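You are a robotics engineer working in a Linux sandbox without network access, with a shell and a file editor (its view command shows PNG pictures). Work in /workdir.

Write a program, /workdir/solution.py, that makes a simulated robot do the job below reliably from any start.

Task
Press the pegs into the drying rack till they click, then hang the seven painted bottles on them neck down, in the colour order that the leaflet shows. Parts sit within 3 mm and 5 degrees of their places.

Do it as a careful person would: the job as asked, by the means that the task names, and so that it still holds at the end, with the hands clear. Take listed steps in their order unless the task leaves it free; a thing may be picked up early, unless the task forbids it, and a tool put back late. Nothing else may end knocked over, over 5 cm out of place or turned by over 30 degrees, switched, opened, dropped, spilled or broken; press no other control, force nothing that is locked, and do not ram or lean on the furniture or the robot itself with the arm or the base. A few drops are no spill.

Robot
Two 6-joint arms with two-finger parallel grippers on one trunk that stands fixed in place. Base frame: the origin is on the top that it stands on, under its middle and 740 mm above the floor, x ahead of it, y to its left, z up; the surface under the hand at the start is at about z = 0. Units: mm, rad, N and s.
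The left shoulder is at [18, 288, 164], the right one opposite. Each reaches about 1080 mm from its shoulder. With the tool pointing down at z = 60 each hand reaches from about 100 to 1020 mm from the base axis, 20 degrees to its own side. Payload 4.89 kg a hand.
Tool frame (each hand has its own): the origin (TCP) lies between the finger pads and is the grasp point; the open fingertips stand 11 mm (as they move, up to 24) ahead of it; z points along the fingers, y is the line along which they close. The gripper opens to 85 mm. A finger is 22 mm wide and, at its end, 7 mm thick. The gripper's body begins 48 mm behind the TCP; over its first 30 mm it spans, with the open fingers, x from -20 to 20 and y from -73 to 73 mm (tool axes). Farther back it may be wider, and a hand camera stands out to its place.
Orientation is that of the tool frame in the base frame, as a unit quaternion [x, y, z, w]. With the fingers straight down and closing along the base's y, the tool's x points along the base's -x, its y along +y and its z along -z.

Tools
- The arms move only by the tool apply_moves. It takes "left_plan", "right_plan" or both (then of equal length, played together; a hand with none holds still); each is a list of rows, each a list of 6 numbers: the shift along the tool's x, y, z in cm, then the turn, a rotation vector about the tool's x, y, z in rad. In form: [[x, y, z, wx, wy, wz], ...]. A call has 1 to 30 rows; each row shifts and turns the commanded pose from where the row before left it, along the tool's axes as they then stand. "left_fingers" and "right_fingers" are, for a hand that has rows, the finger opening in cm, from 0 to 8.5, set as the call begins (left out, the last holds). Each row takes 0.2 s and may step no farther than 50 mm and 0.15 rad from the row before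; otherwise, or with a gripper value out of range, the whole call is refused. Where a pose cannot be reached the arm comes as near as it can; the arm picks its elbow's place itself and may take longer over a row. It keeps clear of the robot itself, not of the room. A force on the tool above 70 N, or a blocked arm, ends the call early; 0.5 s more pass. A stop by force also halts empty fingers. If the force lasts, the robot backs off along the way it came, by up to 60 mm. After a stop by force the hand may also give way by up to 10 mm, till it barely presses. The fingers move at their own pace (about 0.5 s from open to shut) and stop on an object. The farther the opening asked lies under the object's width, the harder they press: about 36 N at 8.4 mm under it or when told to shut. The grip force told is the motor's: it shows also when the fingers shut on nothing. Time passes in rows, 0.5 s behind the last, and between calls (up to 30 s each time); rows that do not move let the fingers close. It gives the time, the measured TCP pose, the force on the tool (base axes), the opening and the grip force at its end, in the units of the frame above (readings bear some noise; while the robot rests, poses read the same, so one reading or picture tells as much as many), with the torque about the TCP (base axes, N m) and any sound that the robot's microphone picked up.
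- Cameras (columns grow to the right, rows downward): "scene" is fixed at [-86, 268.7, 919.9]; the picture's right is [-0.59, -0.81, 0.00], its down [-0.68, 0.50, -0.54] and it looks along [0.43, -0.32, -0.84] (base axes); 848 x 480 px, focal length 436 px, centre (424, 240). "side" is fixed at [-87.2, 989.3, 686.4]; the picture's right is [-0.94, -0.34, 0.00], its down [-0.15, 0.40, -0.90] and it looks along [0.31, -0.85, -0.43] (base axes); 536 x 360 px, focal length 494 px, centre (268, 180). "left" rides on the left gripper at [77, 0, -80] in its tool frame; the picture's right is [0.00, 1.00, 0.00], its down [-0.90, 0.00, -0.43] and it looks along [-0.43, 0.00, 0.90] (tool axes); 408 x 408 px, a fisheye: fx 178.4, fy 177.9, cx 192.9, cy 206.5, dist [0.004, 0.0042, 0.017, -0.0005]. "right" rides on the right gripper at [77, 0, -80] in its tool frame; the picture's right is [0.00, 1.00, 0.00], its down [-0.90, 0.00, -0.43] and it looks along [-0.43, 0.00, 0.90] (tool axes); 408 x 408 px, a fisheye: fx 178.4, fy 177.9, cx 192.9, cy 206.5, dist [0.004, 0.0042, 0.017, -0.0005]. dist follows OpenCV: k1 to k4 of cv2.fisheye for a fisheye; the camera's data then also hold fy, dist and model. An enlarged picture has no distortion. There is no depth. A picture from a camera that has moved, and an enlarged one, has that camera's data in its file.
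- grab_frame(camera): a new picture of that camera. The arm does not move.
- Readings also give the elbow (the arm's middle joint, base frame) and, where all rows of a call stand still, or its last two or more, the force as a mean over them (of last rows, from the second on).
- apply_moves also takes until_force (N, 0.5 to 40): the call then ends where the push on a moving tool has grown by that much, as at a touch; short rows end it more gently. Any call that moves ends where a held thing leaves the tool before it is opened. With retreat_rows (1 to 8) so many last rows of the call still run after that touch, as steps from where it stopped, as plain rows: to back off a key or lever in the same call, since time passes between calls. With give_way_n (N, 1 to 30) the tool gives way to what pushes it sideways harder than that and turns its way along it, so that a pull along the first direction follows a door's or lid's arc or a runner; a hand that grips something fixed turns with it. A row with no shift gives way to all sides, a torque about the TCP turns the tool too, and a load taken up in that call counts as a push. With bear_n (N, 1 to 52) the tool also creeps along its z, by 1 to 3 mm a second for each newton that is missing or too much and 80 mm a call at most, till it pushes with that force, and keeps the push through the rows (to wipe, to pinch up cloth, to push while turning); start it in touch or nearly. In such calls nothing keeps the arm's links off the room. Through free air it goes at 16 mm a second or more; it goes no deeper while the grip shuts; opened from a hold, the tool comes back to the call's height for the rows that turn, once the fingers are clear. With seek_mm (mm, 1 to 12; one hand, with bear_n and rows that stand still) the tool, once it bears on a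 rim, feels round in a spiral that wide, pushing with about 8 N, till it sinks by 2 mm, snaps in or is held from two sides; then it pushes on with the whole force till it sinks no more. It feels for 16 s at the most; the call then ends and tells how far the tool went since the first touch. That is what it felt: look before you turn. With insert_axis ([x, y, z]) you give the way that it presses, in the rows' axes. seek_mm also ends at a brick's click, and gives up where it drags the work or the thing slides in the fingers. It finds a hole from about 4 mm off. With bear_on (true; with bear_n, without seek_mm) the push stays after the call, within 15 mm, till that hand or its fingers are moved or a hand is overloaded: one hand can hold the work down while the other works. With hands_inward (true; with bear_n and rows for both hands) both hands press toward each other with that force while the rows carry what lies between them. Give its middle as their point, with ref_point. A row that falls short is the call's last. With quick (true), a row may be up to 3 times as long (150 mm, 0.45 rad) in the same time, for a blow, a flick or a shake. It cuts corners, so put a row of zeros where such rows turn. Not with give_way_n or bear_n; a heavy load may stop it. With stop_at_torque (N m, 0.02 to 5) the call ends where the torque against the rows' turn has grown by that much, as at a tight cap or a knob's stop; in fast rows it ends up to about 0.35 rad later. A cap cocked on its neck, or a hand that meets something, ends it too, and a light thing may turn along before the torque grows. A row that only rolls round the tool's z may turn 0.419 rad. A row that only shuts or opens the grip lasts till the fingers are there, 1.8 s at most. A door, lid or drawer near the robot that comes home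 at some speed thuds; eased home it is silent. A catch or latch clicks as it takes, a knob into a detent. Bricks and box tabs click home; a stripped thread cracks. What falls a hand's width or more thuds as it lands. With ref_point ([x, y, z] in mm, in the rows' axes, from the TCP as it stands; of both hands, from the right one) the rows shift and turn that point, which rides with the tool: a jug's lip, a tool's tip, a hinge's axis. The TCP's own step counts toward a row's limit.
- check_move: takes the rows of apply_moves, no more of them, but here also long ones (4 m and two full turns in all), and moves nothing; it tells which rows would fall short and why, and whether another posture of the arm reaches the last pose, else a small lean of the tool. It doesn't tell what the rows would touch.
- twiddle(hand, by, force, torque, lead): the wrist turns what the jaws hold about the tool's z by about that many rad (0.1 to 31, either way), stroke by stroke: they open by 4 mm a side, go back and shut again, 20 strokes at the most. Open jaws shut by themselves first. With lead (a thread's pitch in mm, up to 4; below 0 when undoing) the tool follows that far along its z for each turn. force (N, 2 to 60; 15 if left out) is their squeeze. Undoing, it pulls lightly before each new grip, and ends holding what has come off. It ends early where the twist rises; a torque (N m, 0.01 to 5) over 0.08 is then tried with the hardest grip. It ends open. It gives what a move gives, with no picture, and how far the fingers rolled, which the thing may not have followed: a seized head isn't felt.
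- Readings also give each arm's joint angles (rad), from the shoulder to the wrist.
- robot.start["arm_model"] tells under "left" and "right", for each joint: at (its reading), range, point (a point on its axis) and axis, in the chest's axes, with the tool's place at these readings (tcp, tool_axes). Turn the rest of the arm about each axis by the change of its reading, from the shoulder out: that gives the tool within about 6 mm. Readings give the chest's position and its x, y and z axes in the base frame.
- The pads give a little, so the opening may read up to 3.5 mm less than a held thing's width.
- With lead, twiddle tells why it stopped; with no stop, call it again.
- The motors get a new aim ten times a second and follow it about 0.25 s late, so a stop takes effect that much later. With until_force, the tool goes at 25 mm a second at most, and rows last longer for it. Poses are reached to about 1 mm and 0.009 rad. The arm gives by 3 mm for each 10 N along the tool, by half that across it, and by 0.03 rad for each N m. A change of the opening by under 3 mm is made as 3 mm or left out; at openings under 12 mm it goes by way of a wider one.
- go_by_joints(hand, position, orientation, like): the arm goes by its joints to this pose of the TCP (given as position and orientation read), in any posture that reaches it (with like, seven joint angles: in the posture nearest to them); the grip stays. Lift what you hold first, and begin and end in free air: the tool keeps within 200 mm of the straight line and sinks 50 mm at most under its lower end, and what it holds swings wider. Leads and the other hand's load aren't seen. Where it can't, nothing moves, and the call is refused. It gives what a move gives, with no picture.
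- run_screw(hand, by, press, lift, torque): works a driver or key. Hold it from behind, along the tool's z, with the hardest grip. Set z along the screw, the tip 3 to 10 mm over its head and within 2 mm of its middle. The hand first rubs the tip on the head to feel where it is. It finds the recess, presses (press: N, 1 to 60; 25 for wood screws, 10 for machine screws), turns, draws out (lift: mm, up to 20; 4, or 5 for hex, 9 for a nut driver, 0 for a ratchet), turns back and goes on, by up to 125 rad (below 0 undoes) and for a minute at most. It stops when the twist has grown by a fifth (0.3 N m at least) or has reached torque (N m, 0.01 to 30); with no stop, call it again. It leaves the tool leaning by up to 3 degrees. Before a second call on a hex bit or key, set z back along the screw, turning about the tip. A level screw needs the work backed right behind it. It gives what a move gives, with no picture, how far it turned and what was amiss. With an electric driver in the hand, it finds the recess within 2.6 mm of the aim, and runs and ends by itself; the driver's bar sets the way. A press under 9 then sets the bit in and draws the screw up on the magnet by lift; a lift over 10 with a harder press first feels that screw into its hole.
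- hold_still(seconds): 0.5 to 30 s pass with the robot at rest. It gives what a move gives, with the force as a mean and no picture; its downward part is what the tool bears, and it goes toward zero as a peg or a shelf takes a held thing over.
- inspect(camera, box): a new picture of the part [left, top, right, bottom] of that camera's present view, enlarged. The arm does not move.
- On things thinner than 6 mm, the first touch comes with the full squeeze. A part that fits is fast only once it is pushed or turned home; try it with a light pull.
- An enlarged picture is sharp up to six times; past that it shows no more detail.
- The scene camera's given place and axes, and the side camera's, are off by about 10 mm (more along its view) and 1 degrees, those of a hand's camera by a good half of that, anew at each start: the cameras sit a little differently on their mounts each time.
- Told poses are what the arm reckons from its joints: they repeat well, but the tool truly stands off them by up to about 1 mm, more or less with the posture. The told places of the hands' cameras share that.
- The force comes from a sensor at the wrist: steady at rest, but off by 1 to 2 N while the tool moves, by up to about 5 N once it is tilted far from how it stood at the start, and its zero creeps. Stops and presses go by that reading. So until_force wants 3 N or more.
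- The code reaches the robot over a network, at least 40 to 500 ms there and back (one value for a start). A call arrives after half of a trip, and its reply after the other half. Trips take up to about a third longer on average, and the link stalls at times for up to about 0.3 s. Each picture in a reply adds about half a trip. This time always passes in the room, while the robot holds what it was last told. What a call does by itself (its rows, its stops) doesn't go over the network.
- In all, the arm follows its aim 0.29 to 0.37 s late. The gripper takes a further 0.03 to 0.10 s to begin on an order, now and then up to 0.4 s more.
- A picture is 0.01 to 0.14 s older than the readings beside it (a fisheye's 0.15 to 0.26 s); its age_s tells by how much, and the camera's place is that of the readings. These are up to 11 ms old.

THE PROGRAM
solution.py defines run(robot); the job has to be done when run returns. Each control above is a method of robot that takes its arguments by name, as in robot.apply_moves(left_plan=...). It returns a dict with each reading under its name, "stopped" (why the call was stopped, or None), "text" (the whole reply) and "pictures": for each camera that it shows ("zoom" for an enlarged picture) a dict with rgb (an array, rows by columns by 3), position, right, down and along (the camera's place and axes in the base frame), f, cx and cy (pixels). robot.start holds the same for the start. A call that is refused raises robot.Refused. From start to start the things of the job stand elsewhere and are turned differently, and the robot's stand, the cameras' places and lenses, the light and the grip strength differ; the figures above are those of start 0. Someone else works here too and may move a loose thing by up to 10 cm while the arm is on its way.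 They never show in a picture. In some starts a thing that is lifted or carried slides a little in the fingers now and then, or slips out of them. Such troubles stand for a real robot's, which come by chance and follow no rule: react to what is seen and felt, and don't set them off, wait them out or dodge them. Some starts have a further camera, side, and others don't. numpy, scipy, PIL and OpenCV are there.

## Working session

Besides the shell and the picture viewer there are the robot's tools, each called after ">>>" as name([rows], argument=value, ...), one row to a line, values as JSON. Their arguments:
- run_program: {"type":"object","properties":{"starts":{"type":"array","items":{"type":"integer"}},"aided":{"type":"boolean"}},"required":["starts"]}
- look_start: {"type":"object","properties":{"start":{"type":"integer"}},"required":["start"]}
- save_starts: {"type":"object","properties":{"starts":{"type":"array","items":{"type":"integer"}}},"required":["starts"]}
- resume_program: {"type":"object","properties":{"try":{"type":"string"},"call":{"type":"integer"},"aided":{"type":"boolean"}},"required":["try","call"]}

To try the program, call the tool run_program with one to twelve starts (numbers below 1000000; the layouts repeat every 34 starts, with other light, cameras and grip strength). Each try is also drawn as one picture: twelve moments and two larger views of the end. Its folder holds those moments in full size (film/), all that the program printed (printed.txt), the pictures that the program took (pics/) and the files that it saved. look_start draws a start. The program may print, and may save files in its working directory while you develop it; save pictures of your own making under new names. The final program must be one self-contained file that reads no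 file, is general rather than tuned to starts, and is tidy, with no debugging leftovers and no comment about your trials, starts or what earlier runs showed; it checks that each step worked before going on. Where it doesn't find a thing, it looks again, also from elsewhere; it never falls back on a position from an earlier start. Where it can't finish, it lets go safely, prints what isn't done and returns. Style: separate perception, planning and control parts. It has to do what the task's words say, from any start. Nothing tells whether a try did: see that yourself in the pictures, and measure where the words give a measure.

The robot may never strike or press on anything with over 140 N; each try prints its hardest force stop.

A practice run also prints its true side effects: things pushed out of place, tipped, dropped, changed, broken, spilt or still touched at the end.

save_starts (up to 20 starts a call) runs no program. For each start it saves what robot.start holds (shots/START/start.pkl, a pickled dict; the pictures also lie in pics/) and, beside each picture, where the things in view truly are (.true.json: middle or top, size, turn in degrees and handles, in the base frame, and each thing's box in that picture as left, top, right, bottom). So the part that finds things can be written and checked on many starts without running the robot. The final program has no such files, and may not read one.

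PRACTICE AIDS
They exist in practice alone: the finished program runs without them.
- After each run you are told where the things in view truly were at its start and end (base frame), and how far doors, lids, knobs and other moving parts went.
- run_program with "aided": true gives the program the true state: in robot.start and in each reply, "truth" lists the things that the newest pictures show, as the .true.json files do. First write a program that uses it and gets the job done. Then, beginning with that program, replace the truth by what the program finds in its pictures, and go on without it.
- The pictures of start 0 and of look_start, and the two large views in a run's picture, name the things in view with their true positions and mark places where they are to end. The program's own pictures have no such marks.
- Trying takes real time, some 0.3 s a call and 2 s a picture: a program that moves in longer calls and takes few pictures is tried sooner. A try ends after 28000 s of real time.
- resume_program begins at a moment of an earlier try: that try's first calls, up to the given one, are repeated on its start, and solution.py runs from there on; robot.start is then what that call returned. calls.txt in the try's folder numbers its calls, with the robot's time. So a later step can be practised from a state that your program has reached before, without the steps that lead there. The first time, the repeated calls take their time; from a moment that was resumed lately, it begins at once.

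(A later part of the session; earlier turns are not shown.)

```bash
cd /workdir; cat src/b_parts.py src/d1_plan.py; cat w/ds2.py w/q25.py w/dev.py
```

```text
# ======================================================================================
# The things of the job
# ======================================================================================

@dataclass(frozen=True)
class Shape:
    """A body of revolution, given as (height, radius) from its foot up, and the radii of the circles on its top."""

    name: str
    profile: tuple
    rims: tuple

    @property
    def length(self):
        return self.profile[-1][0]

    @property
    def radius(self):
        return max(radius for _, radius in self.profile)

    def radius_at(self, height):
        return np.interp(height, *zip(*self.profile))


CORDIAL = Shape("cordial bottle", ((0, 21), (1, 23), (4, 24), (72, 24), (78, 23.4), (84, 21.2), (90, 18), (96, 15),
                                   (102, 12.6), (108, 11.5), (124, 11.5), (126, 12), (129, 12), (130, 11.2)), (9, 12))
MINI = Shape("mini bottle", ((0, 17), (1, 19), (4, 20), (53, 20), (58, 19.5), (63, 18), (68, 15.6), (73, 13.2),
                             (78, 11.8), (82, 11.5), (94, 11.5), (96, 12), (99, 12), (100, 11.2)), (9, 12))
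LONG_PEG = Shape("long peg", ((0, 3.5), (1.5, 5), (163.5, 5), (165, 3.5)), (3.4,))
SHORT_PEG = Shape("short peg", ((0, 3.5), (1.5, 5), (133.5, 5), (135, 3.5)), (3.4,))
BOTTLES = (CORDIAL, MINI)
PEGS = (LONG_PEG, SHORT_PEG)

RACK_SIZE, RACK_COLOUR = np.array([140.0, 300.0, 28.0]), np.array([215, 205, 186])
HOLE_RADIUS, HOLE_DEPTH = 5.5, 20.0
# The places in the rack's frame (x toward the row of three), each row from the left, with what belongs there.
HOLES = np.array([[36, y, 0] for y in (70, 0, -70)] + [[-36, y, 0] for y in (105, 35, -35, -105)], float)
PEG_FOR = (LONG_PEG,) * 3 + (SHORT_PEG,) * 4
BOTTLE_FOR = (CORDIAL,) * 3 + (MINI,) * 4
BASE_THICKNESS = 4.0
BOARD_TOP = 9.0
HOLDER_TOP, HOLDER_FLOOR, HOLDER_WIDTH, HOLDER_PITCH = 44.0, 12.0, 32.0, 42.0
# The leaflet leans back. Its plan of the rack, drawn to a scale, lies so far up it and to the right of its middle.
LEAFLET_LEAN, LEAFLET_SIZE = 0.54, np.array([310.0, 420.0])
PLAN_SCALE, PLAN_UP, PLAN_RIGHT = 0.465, 64.5, 126.0


@dataclass(eq=False)
class Part:
    """A peg or a bottle: the middle of its foot, and the way from there to its other end."""

    shape: Shape
    foot: np.ndarray
    axis: np.ndarray
    colour: str = ""

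    def point(self, height):
        return self.foot + np.multiply.outer(height, self.axis)

    @property
    def middle(self):
        return self.point(self.shape.length / 2)

    @property
    def end(self):
        return self.point(self.shape.length)

    @property
    def lying(self):
        return abs(self.axis[2]) < 0.7

    def moved(self, pose):
        return replace(self, foot=place(pose, self.foot), axis=pose[:3, :3] @ self.axis)

    def reversed(self):
        return replace(self, foot=self.end, axis=-self.axis)

    def __str__(self):
        return f"{self.colour} {self.shape.name}".strip()


@dataclass
class Bench:
    """What is known of the table: the poses of the rack's top and of the leaflet's plan, the floors of the holder's
    slots, the colour for each place of the rack, the loose parts, by place the pegs and bottles that are in the rack,
    the places where a peg has clicked, and those at which it is in doubt what is there."""

    rack: np.ndarray = None
    plan: np.ndarray = None
    slots: np.ndarray = None
    order: list = field(default_factory=lambda: [""] * len(HOLES))
    loose: list = field(default_factory=list)
    pegs: dict = field(default_factory=dict)
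    bottles: dict = field(default_factory=dict)
    clicked: set = field(default_factory=set)
    doubtful: set = field(default_factory=set)

    @property
    def mounted(self):
        return [*self.pegs.values(), *self.bottles.values()]

    @property
    def parts(self):
        return self.loose + self.mounted

    def hole(self, index):
        return place(self.rack, HOLES[index])

    def seated_peg(self, index):
        return Part(PEG_FOR[index], self.hole(index) - HOLE_DEPTH * Z, Z)

    def hung_bottle(self, index):
        peg = self.pegs.get(index) or self.seated_peg(index)
        return Part(BOTTLE_FOR[index], peg.end + BASE_THICKNESS * peg.axis, -peg.axis, self.order[index])

    def move_rack(self, move):
        self.rack = move @ self.rack
        for parts in (self.pegs, self.bottles):
            parts.update({index: part.moved(move) for index, part in parts.items()})

    def wanted(self):
        """How many parts of each shape and colour the rack still lacks."""
        return Counter([(shape, "") for index, shape in enumerate(PEG_FOR) if index not in self.pegs]
                       + [(shape, self.order[index]) for index, shape in enumerate(BOTTLE_FOR) if index not in self.bottles])

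    def missing(self):
        """Those of the wanted parts that have not been found."""
        return self.wanted() - Counter((part.shape, part.colour) for part in self.loose)

    def fixtures(self):
        """Boxes (pose, half size) around the rack, the holder and the leaflet, as far as they are found. The leaflet's takes in the row of
        leaflets to its left, and the wall stands behind them."""
        boxes = []
        if self.rack is not None:
            boxes.append((shifted(self.rack, -RACK_SIZE[2] / 2 * Z), RACK_SIZE / 2))
        if self.slots is not None:
            along = self.slots[-1] - self.slots[0]
            boxes.append((pose_of(self.slots.mean(0) * [1, 1, 0] + HOLDER_TOP / 2 * Z, along, Z),
                          np.array([norm(along) / 2 + 24, HOLDER_WIDTH / 2, HOLDER_TOP / 2])))
        if self.plan is not None:
            half = np.r_[LEAFLET_SIZE / 2 + [0, 600], 60]
            boxes.append((self.plan @ pose_from_vector([half[0] - PLAN_UP, PLAN_RIGHT + 600, -60, 0, 0, 0]), half))
            boxes.append((pose_of(self.plan[:3, 3] + 660 * X, X, Z), np.array([500, 3000, 3000])))
        return boxes

    def obstacles(self):
        """The fixtures; till the leaflet is found, also all the room that things on the table and the wall may take."""
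        unknown = [(pose_of(x * X, X, Z), np.array([depth, 3000, height]))
                   for x, depth, height in ((510, 250, 180), (640, 150, 270), (1170, 500, 3000))]
        return self.fixtures() + (unknown if self.plan is None else [])


# ======================================================================================
# Planning: the arms' kinematics and bulk, the room, and ways through it
# ======================================================================================

class Arm:
    """Kinematics of one arm. A joint vector holds its six moving joints; arrays of them work too. Pans is the range
    that its first joint is kept to, and failed lists the postures in which a step has not worked."""

    MOVING = [0, 1, 3, 4, 5, 6]

    def __init__(self, model, chest):
        points, axes = np.array(model["point"]), np.array(model["axis"])
        self.base = points[0] + chest
        self.sense = np.sign(axes[0][2])
        self.limits = np.array(model["range"])[self.MOVING]
        inward = self.sense * axes[1]
        self.offsets = (points[[1, 3, 5]] - points[0]) @ inward
        self.pans, self.failed = tuple(self.limits[0]), []
        self.upper = norm(np.cross(points[3] - points[1], inward))
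        self.fore = norm(np.cross(points[4] - points[3], inward))
        self.wrist = abs(dot(points[6] - points[5], axes[5]))
        self.hand = abs(dot(model["tcp"] - points[5], axes[6]))

    def skeleton(self, q):
        """The shoulder's axis, the elbow and wrist in the arm's plane, the wrist link's way, and the tool's pose."""
        q = np.asarray(q, float)
        ahead = heading(self.sense * q[..., 0])
        inward = self.sense * np.cross(Z, ahead)

        def leaning(angle):
            return np.sin(angle)[..., None] * ahead + np.cos(angle)[..., None] * Z

        pitch = q[..., 1] + q[..., 2] - q[..., 3]
        elbow = self.base + self.upper * leaning(q[..., 1])
        wrist = elbow + self.fore * leaning(q[..., 1] + q[..., 2])
        link = leaning(pitch + np.pi / 2)
        z = -leaning(pitch) * np.sin(q[..., 4:5]) + inward * np.cos(q[..., 4:5])
        x = -link * np.cos(q[..., 5:6]) - self.sense * np.cross(z, link) * np.sin(q[..., 5:6])
        tcp = wrist + self.offsets[2] * inward + self.wrist * link + self.hand * z
        return inward, elbow, wrist, link, pose_of(tcp, x, z)

    def pose(self, q):
        return self.skeleton(q)[-1]

    def joints(self, pose):
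        """The elbow-up joint angles for a pose of the tool, with NaN where it is out of reach."""
        x, z = pose[..., :3, 0], pose[..., :3, 2]
        centre = pose[..., :3, 3] - self.hand * z - self.base
        with np.errstate(invalid="ignore"):
            pan = np.arctan2(centre[..., 1], centre[..., 0])
            pan = pan - self.sense * np.arcsin(self.offsets[2] / norm(centre[..., :2]))
            ahead = heading(pan)
            bend = np.arccos(np.clip(self.sense * dot(z, np.cross(Z, ahead)), -1, 1))
            pitch = np.arctan2(-dot(z, ahead), -z[..., 2])
            link = np.cos(pitch)[..., None] * ahead - np.sin(pitch)[..., None] * Z
            wrist = centre - self.wrist * link
            out, up = dot(wrist, ahead), wrist[..., 2]
            elbow = np.arccos((out ** 2 + up ** 2 - self.upper ** 2 - self.fore ** 2) / (2 * self.upper * self.fore))
            lift = np.arctan2(out, up) - np.arctan2(self.fore * np.sin(elbow), self.upper + self.fore * np.cos(elbow))
            roll = np.arctan2(-self.sense * dot(x, np.cross(z, link)), -dot(x, link))
            q = np.stack([self.sense * pan, lift, elbow, lift + elbow - pitch, bend, roll], -1)
            middle = self.limits.mean(1)
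            return (q - middle + np.pi) % (2 * np.pi) - np.pi + middle

    def ease(self, q):
        """How far (rad, roughly) a posture is from joint limits and singular postures; below 0 it is of no use."""
        q = np.asarray(q, float)
        out = (self.upper * np.sin(q[..., 1]) + self.fore * np.sin(q[..., 1] + q[..., 2])
               + self.wrist * np.cos(q[..., 1] + q[..., 2] - q[..., 3]))
        limits = np.minimum(q - self.limits[:, 0], self.limits[:, 1] - q).min(-1) - 0.06
        worst = np.min([limits, q[..., 2] - 0.3, q[..., 4] - 0.3, np.pi - 0.3 - q[..., 4], (out - 90) / 150], 0)
        return np.where((q[..., 0] >= self.pans[0]) & (q[..., 0] <= self.pans[1]), np.nan_to_num(worst, nan=-1.0), -1.0)


MOUNT, UPPER, FORE, WRIST, BODY, FINGER, LOAD = range(7)


def fingertip_reach(gap):
    """How far the fingertips stand ahead of the TCP at that opening."""
    return min(24.0, np.sqrt(57.2 ** 2 - (gap / 2 - 4.5) ** 2) - 32)


def hand_balls(gap, load=None):
    """Balls (x, y, z, radius, group) in the tool's frame that stand for the gripper and what it holds."""
    tip, half = fingertip_reach(gap), gap / 2
    balls = [(0, 0, z, 42, BODY) for z in (-125, -155, -185, -215, -245, -268)]
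    balls += [(84, 0, -102, 21, BODY), (55, 0, -117, 11, BODY), (-42, 0, -99, 21, BODY), (-42, 0, -116, 21, BODY)]
    for side in (-1, 1):
        balls += [(0, side * 11, -68, 21, BODY), (0, side * 22, -88, 25, BODY)]
        knuckle, heel = np.array([half + 20, tip - 56]), np.array([54 + gap / 9, -64 - gap / 4])
        for share in (0, 0.5, 1):
            y, z = knuckle + share * (heel - knuckle)
            balls += [(x, side * y, z, 13, BODY) for x in (-8, 8)]
        balls += [(x, side * (half + 7), tip - 47, 9, BODY) for x in (-7, 7)]
        balls += [(x, side * (half + 3.5), tip - 3.5, 3.6, FINGER) for x in (-7.5, 0, 7.5)]
        balls += [(x, side * (half + 6.5), tip - back, 6.6, FINGER) for x in (-5, 5) for back in (12, 22, 32)]
    if load is not None:
        for height in np.linspace(6, load.shape.length - 6, 9):
            balls.append((*load.point(height), max(load.shape.radius_at(height) + 1, 8), LOAD))
    return np.array(balls, float)


class Bulk:
    """One arm with its hand as a set of balls."""

    FOOT = 4

    def __init__(self, arm, gap, load=None):
        self.arm, self.gap, self.hand = arm, gap, hand_balls(gap, load)
        shoulder, elbow, wrist = arm.offsets
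        # Each row: share of the upper arm, of the forearm, mm inward, along the wrist link, up, ahead, radius, group.
        links = [(0, 0, 0, 0, up, 0, radius, MOUNT) for up, radius in ((-150, 78), (-100, 63), (-50, 63), (5, 66))]
        links += [(0, 0, inward, 0, 0, 0, 62, MOUNT) for inward in np.linspace(50, shoulder + 12, 5)]
        links += [(0, 0, inward, 0, -28, ahead, 44, MOUNT) for inward in shoulder + np.array([-70, -35, -5, 25])
                  for ahead in (-32, 32)]
        links += [(share, 0, shoulder, 0, 0, 0, 58 if share < 0.2 else 51, UPPER) for share in np.linspace(0.1, 0.9, 9)]
        links += [(1, 0, inward, 0, 0, 0, 65, UPPER) for inward in np.linspace(elbow + 15, shoulder + 15, 4)]
        links += [(1, share, elbow, 0, 0, 0, 56 if share < 0.2 else 44, FORE) for share in np.linspace(0.1, 0.9, 9)]
        links += [(1, 1, inward, 0, 0, 0, 46, FORE) for inward in np.linspace(elbow - 20, wrist - 45, 4)]
        links += [(1, 1, wrist, along, 0, 0, 46, WRIST) for along in (-22, 15, 52)]
        self.links = np.array(links, float)
        self.radius = np.r_[self.links[:, 6], self.hand[:, 3]]
        self.group = np.r_[self.links[:, 7], self.hand[:, 4]].astype(int)

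    def centres(self, q):
        """The balls' middles, as an array of postures by balls by 3."""
        inward, elbow, wrist, link, pose = self.arm.skeleton(np.atleast_2d(q))
        ways = np.stack([elbow - self.arm.base, wrist - elbow, inward, link, np.broadcast_to(Z, link.shape),
                         self.arm.sense * np.cross(inward, Z)], 1)
        hand = self.hand[:, :3] @ pose[:, :3, :3].transpose(0, 2, 1) + pose[:, None, :3, 3]
        return np.concatenate([self.arm.base + self.links[:, :6] @ ways, hand], 1)

    def balls(self, q):
        """The balls (x, y, z, radius, group) in one posture."""
        return np.c_[self.centres(q)[0], self.radius, self.group]

    def gap_to(self, q, balls):
        """How near the moving part of the arm comes to these balls in that posture."""
        return ball_gaps(self.centres(q)[0, self.FOOT:], self.radius[self.FOOT:], balls[:, :3], balls[:, 3]).min()


def ball_gaps(centres, radius, others, other_radius):
    """For each ball of the first set, the gap to the nearest ball of the second."""
    squares = dot(centres, centres)[..., None] + dot(others, others)[..., None, :]
    squares = squares - 2 * centres @ np.swapaxes(others, -1, -2)
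    return (np.sqrt(np.maximum(squares, 0)) - other_radius).min(-1) - radius


def corner_distance(excess):
    """Signed distance to a box-like solid, from how far a point lies beyond each pair of its faces."""
    return norm(np.maximum(excess, 0)) + np.minimum(excess.max(-1), 0)


def box_distance(points, pose, half):
    return corner_distance(np.abs((points - pose[:3, 3]) @ pose[:3, :3]) - half)
< truncated lines 310-315 >
...imum(dot(offset, offset) - height ** 2, 0)) - part.shape.radius_at(height)
    return corner_distance(np.stack([aside, np.abs(height - part.shape.length / 2) - part.shape.length / 2], -1))


TRUNK = np.array([(0, 0, 25, 55), (0, 0, 75, 50), (25, 0, 100, 36), (-60, 0, 105, 52)]
                 + [(62, y, 100, 20) for y in (-15, 0, 15)]
                 + [(-0.31 * up, 0, 110 + up, min(30 + up / 20, 42)) for up in range(0, 800, 35)], float)
CLUTTER_TOP, BOTTLE_TOP = 105.0, 150.0


@dataclass
class Room:
    """What an arm has to keep off besides the table: parts, boxes (pose, half size) and the other arm's balls.
    Caution is a further margin from the robot itself."""

    parts: list
    boxes: list
    other: np.ndarray = None
    floor: float = 0.0
    caution: float = 0.0

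    def without(self, *parts):
        return replace(self, parts=[part for part in self.parts if part not in parts])

    def distance(self, points):
        distance = points[..., 2] - self.floor
        for pose, half in self.boxes:
            distance = np.minimum(distance, box_distance(points, pose, half))
        for part in self.parts:
            near = norm(points - part.middle) < 200
            distance[near] = np.minimum(distance[near], part_distance(points[near], part))
        return distance


# The room that each group of balls is to have around it: in passing, and on the straight last stretch to a part.
PASSING = np.array([3.0, 25, 25, 25, 22, 22, 20])
WORKING = np.array([2.0, 12, 12, 12, 4, 0.5, -1e3])


def ball_slack(bulk, centres, room, margins, target=None):
    """How many mm each ball has to spare beyond its margin; below 0 it is too near to something.

    The target is a part that the fingers may touch, but not the rest of the hand."""
    radius, group = bulk.radius, bulk.group
    spare = room.distance(centres) - radius - margins[group]
    spare[:, group == MOUNT] = 1e3
    shoulder = np.flatnonzero(group == MOUNT)[Bulk.FOOT:]
    spare[:, shoulder] = Room(room.parts, []).distance(centres[:, shoulder]) - radius[shoulder] - margins[MOUNT]

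    def limit(chosen, gaps):
        spare[:, chosen] = np.minimum(spare[:, chosen], gaps)

    def keep_apart(chosen, others, other_radius):
        limit(chosen, ball_gaps(centres[:, chosen], radius[chosen], others, other_radius) - room.caution)

    high = (group > UPPER) & (group < BODY) if margins is WORKING else group > UPPER
    limit(high, centres[:, high, 2] - radius[high] - (CLUTTER_TOP if margins is WORKING else BOTTLE_TOP))
    if target is not None:
        body = group == BODY
        limit(body, part_distance(centres[:, body], target) - radius[body] + 1)
    inner, fore, outer = group <= UPPER, group == FORE, (group >= WRIST) & (margins[group] > 0)
    keep_apart(outer, centres[:, inner], radius[inner] + 26)
    keep_apart((group >= BODY) & (radius < 40), centres[:, fore], radius[fore] + 10)
    keep_apart((group > MOUNT) & (margins[group] > 0), TRUNK[:, :3], TRUNK[:, 3] + 12)
    keep_apart(outer, centres[0, :Bulk.FOOT] * [1, -1, 1], radius[:Bulk.FOOT] + 42)
    if room.other is not None:
        of_links = room.other[:, 4] < BODY
        keep_apart((group > MOUNT) & (group < BODY), room.other[:, :3], room.other[:, 3] + 42)
        keep_apart((group >= BODY) & (margins[group] > 0), room.other[:, :3],
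                   room.other[:, 3] + np.where(of_links, 42, margins[BODY] + 2))
    return spare


def slack(bulk, q, room, margins, target=None):
    """For each posture, the least that any ball has to spare; a posture of no use gets far less than 0."""
    q = np.atleast_2d(q)
    usable = bulk.arm.ease(q) >= 0
    spare = np.full(len(q), -1e3)
    if usable.any():
        spare[usable] = ball_slack(bulk, bulk.centres(q[usable]), room, margins, target).min(1)
    return spare


def free_pans(bulk, q, parts):
    """How far an arm may pan each way from this posture before its low shoulder comes too near to a part."""
    shoulder, ends = np.flatnonzero(bulk.group == MOUNT)[Bulk.FOOT:], []
    for limit in bulk.arm.limits[0]:
        postures = np.tile(q, (150, 1))
        postures[:, 0] = np.linspace(q[0], limit, 150)
        gaps = (Room(parts, []).distance(bulk.centres(postures)[:, shoulder]) - bulk.radius[shoulder]).min(1)
        blocked = np.r_[gaps[1:] < min(PASSING[MOUNT], gaps[0] - 0.2), True]
        ends.append(postures[np.argmax(blocked), 0] + 0.005 * np.sign(limit))
    return tuple(ends)


def in_shoulders_way(part, arms):
    """Whether a part stands where an arm's low shoulder swings."""
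    return not part.lying and any(norm((part.middle - arm.base)[:2]) < 240 for arm in arms.values())


JOINT_REACH = np.array([700.0, 700, 550, 380, 330, 130])


def travel(a, b):
    """Roughly how far, in mm, the hand moves between two postures."""
    return norm((np.asarray(b) - a) * JOINT_REACH)


def find_way(bulk, start, goal, room, singular_too=False):
    """Postures from start to goal such that the straight joint moves between them are free, or None."""
    arm, random = bulk.arm, np.random.default_rng(0)
    end_centres = bulk.centres([start, goal])
    end_lack = np.minimum(ball_slack(bulk, end_centres, room, PASSING) - 1, 0)
    least_ease = -np.inf if singular_too else min(arm.ease(start), arm.ease(goal), 0) - 0.01

    def free(a, b):
        q = np.linspace(a, b, int(travel(a, b) / 25) + 2)
        if arm.ease(q).min() < least_ease:
            return False
        for offset in range(min(3, len(q))):
            centres = bulk.centres(q[offset::3])
            # A ball that is tight for room at an end of the way may stay so while it is near that end.
            nearness = np.clip(2 - norm(centres[:, None] - end_centres) / 70, 0, 1)
            if (ball_slack(bulk, centres, room, PASSING) < (end_lack * nearness).min(1)).any():
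                return False
        return True

    def shortened(way):
        for _ in range(2):
            dense = np.concatenate([np.linspace(a, b, 4)[:-1] for a, b in zip(way, way[1:])] + [way[-1:]])
            way, at = [dense[0]], 0
            while at < len(dense) - 1:
                at = next(i for i in range(len(dense) - 1, at, -1) if i == at + 1 or free(dense[at], dense[i]))
                way.append(dense[at])
            way = way[::-1]
        return way

    def rising(q):
        ways = [[np.array(q)]]
        for above in arm.joints(np.array([shifted(arm.pose(q), up * Z) for up in (60, 120, 180)])):
            if arm.ease(above) < 0 or not free(ways[-1][-1], above):
                break
            ways.append(ways[-1] + [above])
        return ways

    if free(start, goal):
        return [start, goal]
    trees = rising(start), rising(goal)
    for attempt in range(500):
        grown, other = trees[attempt % 2], trees[1 - attempt % 2]
        sample = start + random.random() * (goal - start) + random.normal(0, 0.25 + attempt / 500, 6)
        sample = np.clip(sample, arm.limits[:, 0] + 0.1, arm.limits[:, 1] - 0.1)
        branch = min(grown, key=lambda way: travel(way[-1], sample))
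        sample = branch[-1] + (sample - branch[-1]) * min(1, 400 / travel(branch[-1], sample))
        if free(branch[-1], sample):
            grown.append(branch + [sample])
            meeting = min(other, key=lambda way: travel(way[-1], sample))
            if free(sample, meeting[-1]):
                way = grown[-1] + meeting[::-1]
                return shortened(way[::-1] if attempt % 2 else way)
    return None


def parking_postures(roll):
    """Postures with the hand high up and pointing down, in which an arm may wait. The last one turns the shoulder away
    from the table."""
    ahead = [(pan, -0.3, elbow) for pan in (-0.9, -0.5, -0.2, 0.05, 0.5, 1.0) for elbow in (1.65, 1.2)]
    return np.array([(pan, lift, elbow, lift + elbow, np.pi / 2, roll) for pan, lift, elbow in ahead + [(1.5, -0.6, 1.5)]])


def sight_poses(mount, target, distances, leans, bearings=8, rolls=12):
    """Tool poses whose camera has the target a little above its picture's middle, clear of the fingers.

    A lean is the angle between the line of sight and straight down."""
    sights = np.array([(distance, lean, bearing, roll) for distance in distances for lean in leans
                       for bearing in np.arange(bearings if lean else 1) * 2 * np.pi / bearings
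                       for roll in np.arange(rolls) * 2 * np.pi / rolls])
    distance, lean, bearing, roll = sights.T
    line = np.sin(lean)[:, None] * heading(bearing) - np.cos(lean)[:, None] * Z
    cameras = pose_of(target - distance[:, None] * line, heading(roll), line)
    return cameras @ pose_from_vector([0, 0, 0, -0.2, 0, 0]) @ np.linalg.inv(mount), line
from ds import *
def get2(M,run):
    V,d,fx=data.load(M,f'/workdir/runs/{run}/log.pkl')
    for v,l in zip(V,d['log']): v.l=l
    for h,(m,t) in d['trims'].items(): fx[h].mount=m; fx[h].tint=t
    return V,d,fx
def mk(M,t):
    S={s.name:s for s in M.BOTTLES+M.PEGS}
    return M.Part(S[t[0]],t[1],t[2],*t[3:])
# bottle finder on every overview of logged runs
from ds2 import *
import sys,glob,time,os
M=build()
if os.environ.get('HOOK'): exec(open(os.environ['HOOK']).read())
tot=[0,0,0]
for run in sorted(sum([glob.glob(f'/workdir/runs/{a}*/log.pkl') for a in sys.argv[1:]],[])):
    run=run.split('/')[-2]; V,d,fx=get2(M,run); groups=[]; last=-2
    if d['plan'] is None: continue
    for i,v in enumerate(V):
        if v.tag=='tile':
            if i!=last+1 or len(groups[-1])==24: groups.append([])
            groups[-1].append(v); last=i
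    feet=[(M.pose_of([60,y,0],M.X,M.Z),np.array([60,60,200])) for y in (420,-420)]
    B=M.Bench(d['rack'],d['plan'],d['slots']); out=[]
    for W in groups[:4]:
        tr={}
        for v in W:
            for t in v.l['truth'] or []:
                if t['name'] in('mini bottle','cordial bottle') and t['centre'][2]<90: tr[tuple(np.round(np.array(t['centre'])/10))]=t
        mounted=[mk(M,t) for t in W[0].l['parts'] if M.box_distance(mk(M,t).middle,d['rack'],np.array([70,150,200]))<0]
        P=M.standing_pegs(W,B.slots); F=M.find_bottles(W,M.Room(P+mounted,B.fixtures()+feet))
        ok=lambda p,t:t['name']==p.shape.name and M.norm(p.middle-np.array(t['centre']))<7
        miss=[t for t in tr.values() if not any(ok(p,t) for p in F)]; false=[p for p in F if not any(ok(p,t) for t in tr.values())]
        tot[0]+=len(tr); tot[1]+=len(miss); tot[2]+=len(false)
        out.append(f"{len(tr)}"+''.join(f" -{t['name'][0]}{np.round(t['centre']).astype(int).tolist()}" for t in miss)+''.join(f" +{p.shape.name[0]}{p.middle.round().astype(int).tolist()}" for p in false))
    print(run,' | '.join(out),flush=True); del V,d,groups,W
print(tot)


# ---- development logging ----
import pickle,contextlib,traceback,sys,time
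_run=run
def run(robot):
    LOG=[]; J=[]; np.set_printoptions(suppress=True,precision=1,linewidth=250)
    def T(): return round(J[0].rig.state['time'])
    ji=Job.__init__
    def init(s,r): ji(s,r); J.append(s)
    Job.__init__=init
    vo=Rig.view_of
    def view_of(s,pic,cam):
        v=vo(s,pic,cam); f=sys._getframe(); names=[]
        while f: names.append(f.f_code.co_name); f=f.f_back
        tag=[n for n in names if n in('overview','trim_cameras','read_leaflet','second_look','confirm','measure_load','sight_place','look_at_rack')]
        tag={'overview':'tile','trim_cameras':'cal','measure_load':'load'}.get(tag[0],tag[0]) if tag else ''
        LOG.append(dict(tag=tag,camera=cam,rgb=v.rgb,told=v.told,focal=v.focal,centre=v.centre,dist=v.dist,balls=v.balls.astype(np.float32),tcp=s.pose(cam),tcps={h:s.pose(h) for h in HANDS},time=s.state['time'],gap=s.gap(cam),
            held={h:(p.shape.name,p.foot,p.axis) for h in HANDS if s.load[h] is not None for p in [s.held(h)]},
            parts=[(p.shape.name,p.foot,p.axis,p.colour) for p in J[0].bench.parts],truth=s.last_truth))
        return v
    Rig.view_of=view_of; Rig.last_truth=None
    class R:
        def __getattr__(s,k):
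            f=getattr(robot,k)
            if k not in('inspect','grab_frame'): return f
            def g(**a):
                r=f(**a); Rig.last_truth=r.get('truth'); return r
            return g
    def near(p):
        ts=[t for t in Rig.last_truth or [] if t['name']==p.shape.name]
        if not ts: return ''
        t=min(ts,key=lambda t:norm(t['centre']-p.middle)); return f" err {p.middle-t['centre']} tilt {np.degrees(angle_between(p.axis,Z)):.1f}/{t['tilt']}"
    def wrap(owner,name,say):
        f=owner[name] if isinstance(owner,dict) else getattr(owner,name)
        def g(*a,**k):
            r=f(*a,**k); m=say(r,*a,**k)
            if m: print(T(),name,m)
            return r
        owner.__setitem__(name,g) if isinstance(owner,dict) else setattr(owner,name,g)
    G=globals(); last={}
    wrap(G,'refit',lambda r,*a,**k:last.update(fit=r[1]))
    wrap(G,'fit_outline',lambda r,*a,**k:last.update(out=r))
    cs=lambda f:f'c{f.clarity:.2f}/{f.seen:.1f}'
    wrap(G,'calibrate',lambda r,*a:f'{r[0][:3,3]} {np.degrees(np.arctan2(r[0][1,0],r[0][0,0])):.2f} {r[1]}')
    wrap(G,'fit_load',lambda r,V,p,t:f'{len(V)} {cs(r[1])} foot {(r[0].foot-p.foot)@t[:3,:3]} end {(r[0].end-p.end)@t[:3,:3]}'+near(r[0]))
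    wrap(Scout,'search',lambda r,s,*a:f'{s.bench.order} missing {[(k[0].name,k[1]) for k in s.bench.missing()]} '+str([(str(p),p.middle.round().tolist(),'L'*int(p.lying)) for p in s.bench.loose if p.shape in BOTTLES or p.lying]))
    wrap(Scout,'confirm',lambda r,s,h,p:f'{cs(last["fit"])} {r.middle-p.middle}'+near(r))
    wrap(Scout,'sight_place',lambda r,s,h,i:f'{cs(last["out"])} {r@s.rig.pose(h)[:3,:3]}')
    wrap(Scout,'hanging_at',lambda r,s,V,i:f'{i} {cs(last["fit"])} '+(f'{r} {r.middle-s.bench.hung_bottle(i).middle}'+near(r) if r else 'none'))
    wrap(Job,'next_errand',lambda r,s:f'==== {r[0]} {r[1].part} {r[1].part.middle.round()} {r[1].pick.hand} {r[1].pick.grip.height:.0f} {r[1].pick.grip.load.axis} > {r[1].mount.hand} {r[1].mount.grip.load.axis}')
    wrap(Rig,'feel',lambda r,s,h,g,f,**k:f'short {(g[:3,3]-s.pose(h)[:3,3])@g[:3,:3]} F {s.force(h)} rot {1000*step_between(s.pose(h),g)[3:]}' if r else '')
    wrap(Rig,'press',lambda r,s,h,*a:f'{r} z {s.pose(h)[2,3]-24:.1f} F {s.force(h)}')
    wrap(Rig,'weigh',lambda r,s,h:f'{r:.1f}')
    wrap(Rig,'would_reach',lambda r,s,h,w:'' if r else f'NO {h} {np.round(w[-1],2).tolist()}')
    wrap(G,'rack_move',lambda r,V,rack,c:f'{cs(last["out"])} '+('none' if r is None else f'{(r@rack)[:3,3]} by {(r@rack-rack)[:3,3]}'))
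    wrap(Handler,'set_down',lambda r,s,h:'done')
    with open('out.txt','w',buffering=1) as f, contextlib.redirect_stdout(f):
        try: _run(R())
        except Exception: traceback.print_exc(file=f)
        print('END',T())
    B=J[0].bench
    pickle.dump(dict(log=LOG,rack=B.rack,plan=B.plan,slots=B.slots,order=B.order,trims={h:(t.mount,t.tint) for h,t in J[0].rig.trims.items()}),open('log.pkl','wb'))
    print('\n'.join(l[:160] for l in open('out.txt').read().split('\n') if l and not l[0].isdigit())[-900:])
```

```bash
cd /workdir/w; cat ds.py data.py; cat ../runs/017_start2044/out.txt; cat ../src/c2_rack.py; cat t9.py fake.py
```

```text
from lib import *
import data,numpy as np,cv2,mont,time,pickle,os,truth
np.set_printoptions(suppress=True,precision=2,linewidth=220)
RUNS=[f'011_start{s}' for s in (40,42,47,51,55,64,67,37,34,48,36,61)]+[f'009_start{s}' for s in (12,8,6,0,14,22)]
def true_rack(M,th):
    P=np.array([t['centre'] for t in th if 'peg' in t['name']])
    return M.pose_of([280 if P[:,0].mean()>430 else 230,round((P[:,1].max()-126+340-15)/50)*50+15,28.],M.X,M.Z)
def get(M,run,cal=True):
    V,d,fx=data.load(M,f'/workdir/runs/{run}/log.pkl')
    for v,l in zip(V,d['log']): v.l=l
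    if cal:
        f=f'/workdir/runs/{run}/fix.pkl'
        if os.path.exists(f):
            for h,m in pickle.load(open(f,'rb')).items(): fx[h].mount=m; fx[h].tint=M.rack_tint([v for v in V if v.tag=='cal' and v.camera==h],true_rack(M,d['truth']))
    return V,d,fx

def truth_parts(M,th):
    src=open('/workdir/w/task_truth.py').read(); exec(src[:src.index('class Scout')],M.__dict__)
    return [p for p in map(M.part_of,th) if p is not None]
def draw(M,v,parts,col=(0,255,0),im=None):
    im=v.rgb[...,::-1].copy() if im is None else im
    for p in parts:
        if not v.holds(v.project(p.point(np.linspace(0,p.shape.length,4)))).any(): continue
        tr=M.Trace(v,*M.part_outline(p,v.eye),np.zeros((0,4)))
        for q in v.project(tr.points): cv2.circle(im,tuple(int(x) for x in q.round()),1,col,-1)
    return im
import pickle,numpy as np
def load(M,path,fixes=None):
    d=pickle.load(open(path,'rb')); fixes={h:M.Trim() for h in M.HANDS} if fixes is None else fixes; out=[]
    for l in d['log']:
        p=dict(rgb=l['rgb'],right=l['told'][:3,0],down=l['told'][:3,1],along=l['told'][:3,2],position=l['told'][:3,3],f=l['focal'][0],fy=l['focal'][1],cx=l['centre'][0],cy=l['centre'][1])
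        if l['dist'] is not None: p.update(model='fisheye',dist=l['dist'])
        v=M.View(p,l['camera'],fixes[l['camera']],l['balls'].astype(float)); v.tag=l['tag']; v.extra=l.get('extra'); v.tcp=l.get('tcp'); out.append(v)
    return out,d,fixes
96 would_reach NO left [1.39, 0.34, 1.57, 1.7, 2.14, -1.68]
96 would_reach NO left [1.39, 0.34, 1.57, 1.7, 2.14, -1.68]
96 would_reach NO left [1.39, 0.34, 1.57, 1.7, 2.14, -1.68]
96 would_reach NO left [1.39, 0.34, 1.57, 1.7, 2.14, -1.68]
175 calibrate [278.8 -85.1  28.3] 0.06 {'left': 7, 'right': 3}
175 calibrate [278.8 -85.1  28.5] 0.06 {'left': 7, 'right': 3}
175 calibrate [278.8 -85.1  28.6] 0.06 {'left': 7, 'right': 3}
Stopping: a camera gets too few good sights of the rack.
Not done: the long peg for place 1 is not pressed home; the long peg for place 2 is not pressed home; the long peg for place 3 is not pressed home; the short peg for place 4 is not pressed home; the short peg for place 5 is not pressed home; the short peg for place 6 is not pressed home; the short peg for place 7 is not pressed home; the cordial bottle for place 1 is not hung; the cordial bottle for place 2 is not hung; the cordial bottle for place 3 is not hung; the mini bottle for place 4 is not hung; the mini bottle for place 5 is not hung; the mini bottle for place 6 is not hung; the mini bottle for place 7 is not hung.
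END 175


# ======================================================================================
# Perception: the rack's holes, and the hand cameras' mounts
# ======================================================================================

def hole_spots(view):
    """Pixel middles of the dark round spots that would have a hole's size on the rack's top."""
    grey = cv2.GaussianBlur(view.rgb.astype(np.float32).mean(2), (0, 0), 0.7)
    width = int(np.clip(4.5 * HOLE_RADIUS * view.scale(view.on_level(view.centre, RACK_SIZE[2])), 7, 90)) | 1
    ground = cv2.morphologyEx(grey, cv2.MORPH_CLOSE, np.ones((width, width)))
    labels, _ = ndimage.label(ndimage.binary_fill_holes(grey < 0.68 * ground))
    spots = []
    for label, box in enumerate(ndimage.find_objects(labels), 1):
        pixels = np.argwhere(labels[box] == label)[:, ::-1] + [box[1].start, box[0].start]
        if len(pixels) > 10 and view.holds(pixels).all():
            points = view.on_level(pixels, RACK_SIZE[2])[:, :2]
            low, high = 2 * np.sqrt(np.abs(np.linalg.eigvalsh(np.cov(points.T)))) / HOLE_RADIUS
            if low > 0.7 and high < min(1.35, 1.35 * low):
                spots.append(view.project(np.r_[points.mean(0), RACK_SIZE[2]]))
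    return np.reshape(spots, (-1, 2))


def match_pattern(points, pattern, scales, tolerance):
    """Lay a pattern on as many of the points as can be; all are complex numbers. Returns how many of its points are
    met, its origin and its turn."""
    best = (0, 0.0, 0j, 0.0)
    one, two = np.nonzero(~np.eye(len(points), dtype=bool))
    for a, b in itertools.combinations(pattern, 2):
        factor = (points[two] - points[one]) / (b - a)
        keep = (np.abs(factor) > scales[0]) & (np.abs(factor) < scales[1])
        factor, origin = factor[keep], (points[one] - factor * a)[keep]
        if keep.any():
            misses = np.abs((origin[:, None] + factor[:, None] * pattern)[..., None] - points).min(-1)
            count, spread = (misses < tolerance).sum(1), np.minimum(misses, tolerance).sum(1)
            k = np.lexsort((spread, -count))[0]
            best = max(best, (count[k], -spread[k], origin[k], np.angle(factor[k])), key=lambda match: match[:2])
    return best[0], best[2], best[3]


def find_rack(views):
    """The rough pose of the empty rack's top, or None."""
    points = np.concatenate([view.on_level(hole_spots(view), RACK_SIZE[2]) for view in views])
    count, origin, turn = match_pattern(points[:, :2] @ [1, 1j], HOLES[:, :2] @ [1, 1j], (0.93, 1.07), 5.0)
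    return pose_of([origin.real, origin.imag, RACK_SIZE[2]], heading(turn), Z) if count == len(HOLES) else None


def match_holes(view, spots, rack, tolerance):
    """The holes that have a spot within so many mm of them: their numbers, and the spots."""
    misses = norm(place(rack, HOLES)[:, None] - view.on_level(spots, rack[2, 3]))
    found = np.flatnonzero((misses < tolerance).any(1))
    return found, spots[misses[found].argmin(1)] if len(found) else spots[:0]


def calibrate(views, rack, trims):
    """Fit the rack's pose and the cameras' mounts to the holes in these views; the arm may stand a little off its
    told place in each. The trims are set. Returns the rack's pose and, by camera, how many views agree with it."""
    spots, start = [hole_spots(view) for view in views], rack
    spread = np.r_[50, 50, 0.7, 0.3, np.tile([5, 5, 10, 0.008, 0.008, 0.008], 2), np.full(3 * len(views), 0.7)]

    def unpack(vector):
        trims["left"].mount, trims["right"].mount = pose_from_vector(vector[4:16].reshape(2, 6))
        return start @ pose_from_vector(np.r_[vector[:3], 0, 0, vector[3]])

    def misses(vector):
        holes = place(unpack(vector), HOLES)
        return [(view.project(holes[found] + off) - pixels) / view.scale(holes[found])[:, None]
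                for view, (found, pixels), off in zip(views, matches, vector[16:].reshape(-1, 3))]

    vector = np.zeros(len(spread))
    for tolerance in (22, 6, 4):
        matches = [match_holes(view, seen, unpack(vector), tolerance) for view, seen in zip(views, spots)]
        vector = optimize.least_squares(lambda v: np.r_[np.concatenate(misses(v)).ravel() / 0.2, v / spread], vector,
                                        loss="soft_l1", f_scale=2.0, x_scale=spread).x
    agreeing = [view.camera for view, miss, off in zip(views, misses(vector), vector[16:].reshape(-1, 3))
                if (norm(miss) < 1).sum() >= 4 and norm(off) < 3.5]
    return unpack(vector), {hand: agreeing.count(hand) for hand in HANDS}


def rack_tint(views, rack):
    """A camera's tint, from how the rack's cream top looks in its views."""
    points = place(rack, np.array(list(itertools.product((-55, 0, 55), range(-125, 126, 10), [0]))))
    rgb = np.concatenate([sample(view.rgb, view.project(points[view.shows(points)])) for view in views])
    tones = np.log(rgb + 10.0) - np.log(RACK_COLOUR + 10.0)
    unclipped = tones[rgb.max(1) < 250]
    cast = np.median(unclipped - unclipped.mean(1, keepdims=True), 0) if len(unclipped) > 20 else np.zeros(3)
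    return cast + np.median(tones.mean(1))
# kinematic run of the real Job with perception replaced by the truth
import sys,time,io,contextlib,os
from ds import *
from fake import Fake
from truth import things
for n in map(int,sys.argv[1:]):
    M=build(); th=things(n); P=truth_parts(M,th); rack=true_rack(M,th)
    pegs=sorted([p for p in P if p.shape in M.PEGS],key=lambda p:p.foot[1]); bc=np.mean([p.middle for p in pegs],0)-[110,0,0]
    bot=[p for p in P if p.shape in M.BOTTLES]
    for p in bot:
        if p.lying and p.axis@(p.middle-bc)<0: p.foot,p.axis=p.end,-p.axis
    order='black pink black pink white blue pink'.split(); rnd=np.random.default_rng(n)
    for sh,cols in ((M.CORDIAL,order[:3]),(M.MINI,order[3:])):
        for p,c in zip([p for p in bot if p.shape is sh],rnd.permutation(cols)): p.colour=str(c)
    L=([t for t in th if 'leaflet' in t['name'] and 'drying' in t['name']]+[dict(centre=[rack[0,3]+335,rack[1,3]-90,133],yaw=-90)])[0]
    f=M.heading(np.radians(L['yaw']+90)); left=np.cross(M.Z,f); up=np.cos(0.54)*M.Z+np.sin(0.54)*f
    plan=M.pose_of(np.array(L['centre'])*[1,1,0]-96*f+64.5*up-126*left,up,np.cross(up,left))
    M.find_rack=lambda v:rack; M.bottle_guesses=lambda v,r:list(bot); M.rack_tint=lambda v,r:np.zeros(3); cal=[]
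    def calibrate(V,r,t): cal.append(len(V)); return rack,dict(left=9,right=9)
    M.calibrate=calibrate; M.find_holder=lambda v,r:np.array([p.foot for p in pegs]); M.standing_pegs=lambda v,s:list(pegs); M.find_plan=lambda v,s:plan
    M.rack_move=lambda *a:np.eye(4); M.read_plan=lambda *a:order; M.find_bottles=lambda v,r:list(bot)
    S=M.Scout; S.second_look=lambda s,v,p:p; S.confirm=lambda s,h,p:(pegs.remove(p) if p in pegs else bot.remove(p) if p in bot else None) or p; S.measure_load=lambda *a,**k:None; S.sight_place=lambda *a:np.zeros(3); S.hanging_at=lambda s,v,i:s.bench.hung_bottle(i)
    la=S.look_around; looks=[]
    def look(s,*a): r=la(s,*a); looks.append(len(r)); return r
    S.look_around=look
    if os.environ.get('HOOK'): exec(open(os.environ['HOOK']).read())
    t=time.time(); fk=Fake(n,M); o=io.StringIO()
    with contextlib.redirect_stdout(o):
        try: M.run(fk)
        except Exception as e: print('CRASH',repr(e))
    print(n,round(fk.st['time']),fk.calls,round(time.time()-t),looks,o.getvalue().replace('All pegs are pressed home and all bottles hang.\n','OK')[:500].replace('\n',' | '),flush=True)
"""kinematic stand-in for the robot, to try planning offline"""
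import sys,copy; sys.path.insert(0,'/workdir/w')
import numpy as np
from truth import start,things
class Fake:
    class Refused(Exception): pass
    def __init__(s,n,M):
        s.M=M; s.n=n; s.start=start(n); s.start['truth']=things(n); s.st={k:v for k,v in s.start.items() if k not in('pictures',)}
        s.arms={h:M.Arm(s.start['arm_model'][h],np.array(s.start['chest position'])) for h in M.HANDS}; s.calls=0
        s.T={h:s.arms[h].pose(np.array(s.st[h+'_joint angles'])[M.Arm.MOVING]) for h in M.HANDS}
        s.mount={h:np.linalg.inv(s.T[h])@M.View(s.start['pictures'][h],h,M.Trim(),None).told for h in M.HANDS}
    def setq(s,h,q):
        s.T[h]=T=s.arms[h].pose(q); s.st[h+'_joint angles']=list(np.insert(q,2,0)); s.st[h+'_position']=list(T[:3,3]); s.st[h+'_orientation']=list(s.M.Rotation.from_matrix(T[:3,:3]).as_quat())
    def apply_moves(s,**k):
        s.calls+=1
        for h in s.M.HANDS:
            if h+'_plan' in k:
                rows=k[h+'_plan']; assert 1<=len(rows)<=30,len(rows); T=s.T[h]
                for r in rows:
                    r=np.array(r); assert np.linalg.norm(r[:3])<=5 and np.linalg.norm(r[3:])<=0.15,r
                    T=T@s.M.pose_from_vector(r*[10,10,10,1,1,1])
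                if np.abs(rows).max()>1e-9: s.setq(h,s.arms[h].joints(T))
                s.st['time']+=0.2*len(rows)+0.7
                if h+'_fingers' in k:
                    g=k[h+'_fingers']*10
                    if g==0 and len(rows)==3: g=sys._getframe(3).f_locals.get('width',0)
                    s.st[h+'_finger_gap']=g
        s.st['text']='heard: snap' if 'bear_n' in k else '';s.st['stopped']=None
        if 'until_force' in k and sys._getframe(3).f_code.co_name in('press_peg','hang_bottle'):
            h=[h for h in s.M.HANDS if h+"_plan" in k][0]; back=8 if sys._getframe(3).f_code.co_name=='hang_bottle' else 6
            s.setq(h,s.arms[h].joints(s.M.shifted(s.T[h],back*s.M.Z))); s.st['stopped']='touch'
        if 0: pass
        return dict(s.st)
    def go_by_joints(s,hand,position,orientation,like):
        s.setq(hand,np.array(like)[s.M.Arm.MOVING]); s.st['time']+=1.5; return dict(s.st)
    def pic(s,h):
        p=dict(s.start['pictures'][h]); C=s.T[h]@s.mount[h]; p['right'],p['down'],p['along'],p['position']=C[:3].T; return p
    def grab_frame(s,camera): return dict(pictures={camera:s.pic(camera)})
    def inspect(s,camera,box): return dict(pictures={'zoom':s.pic(camera)})
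    def check_move(s,**k): return dict(text='every row is in reach')
```

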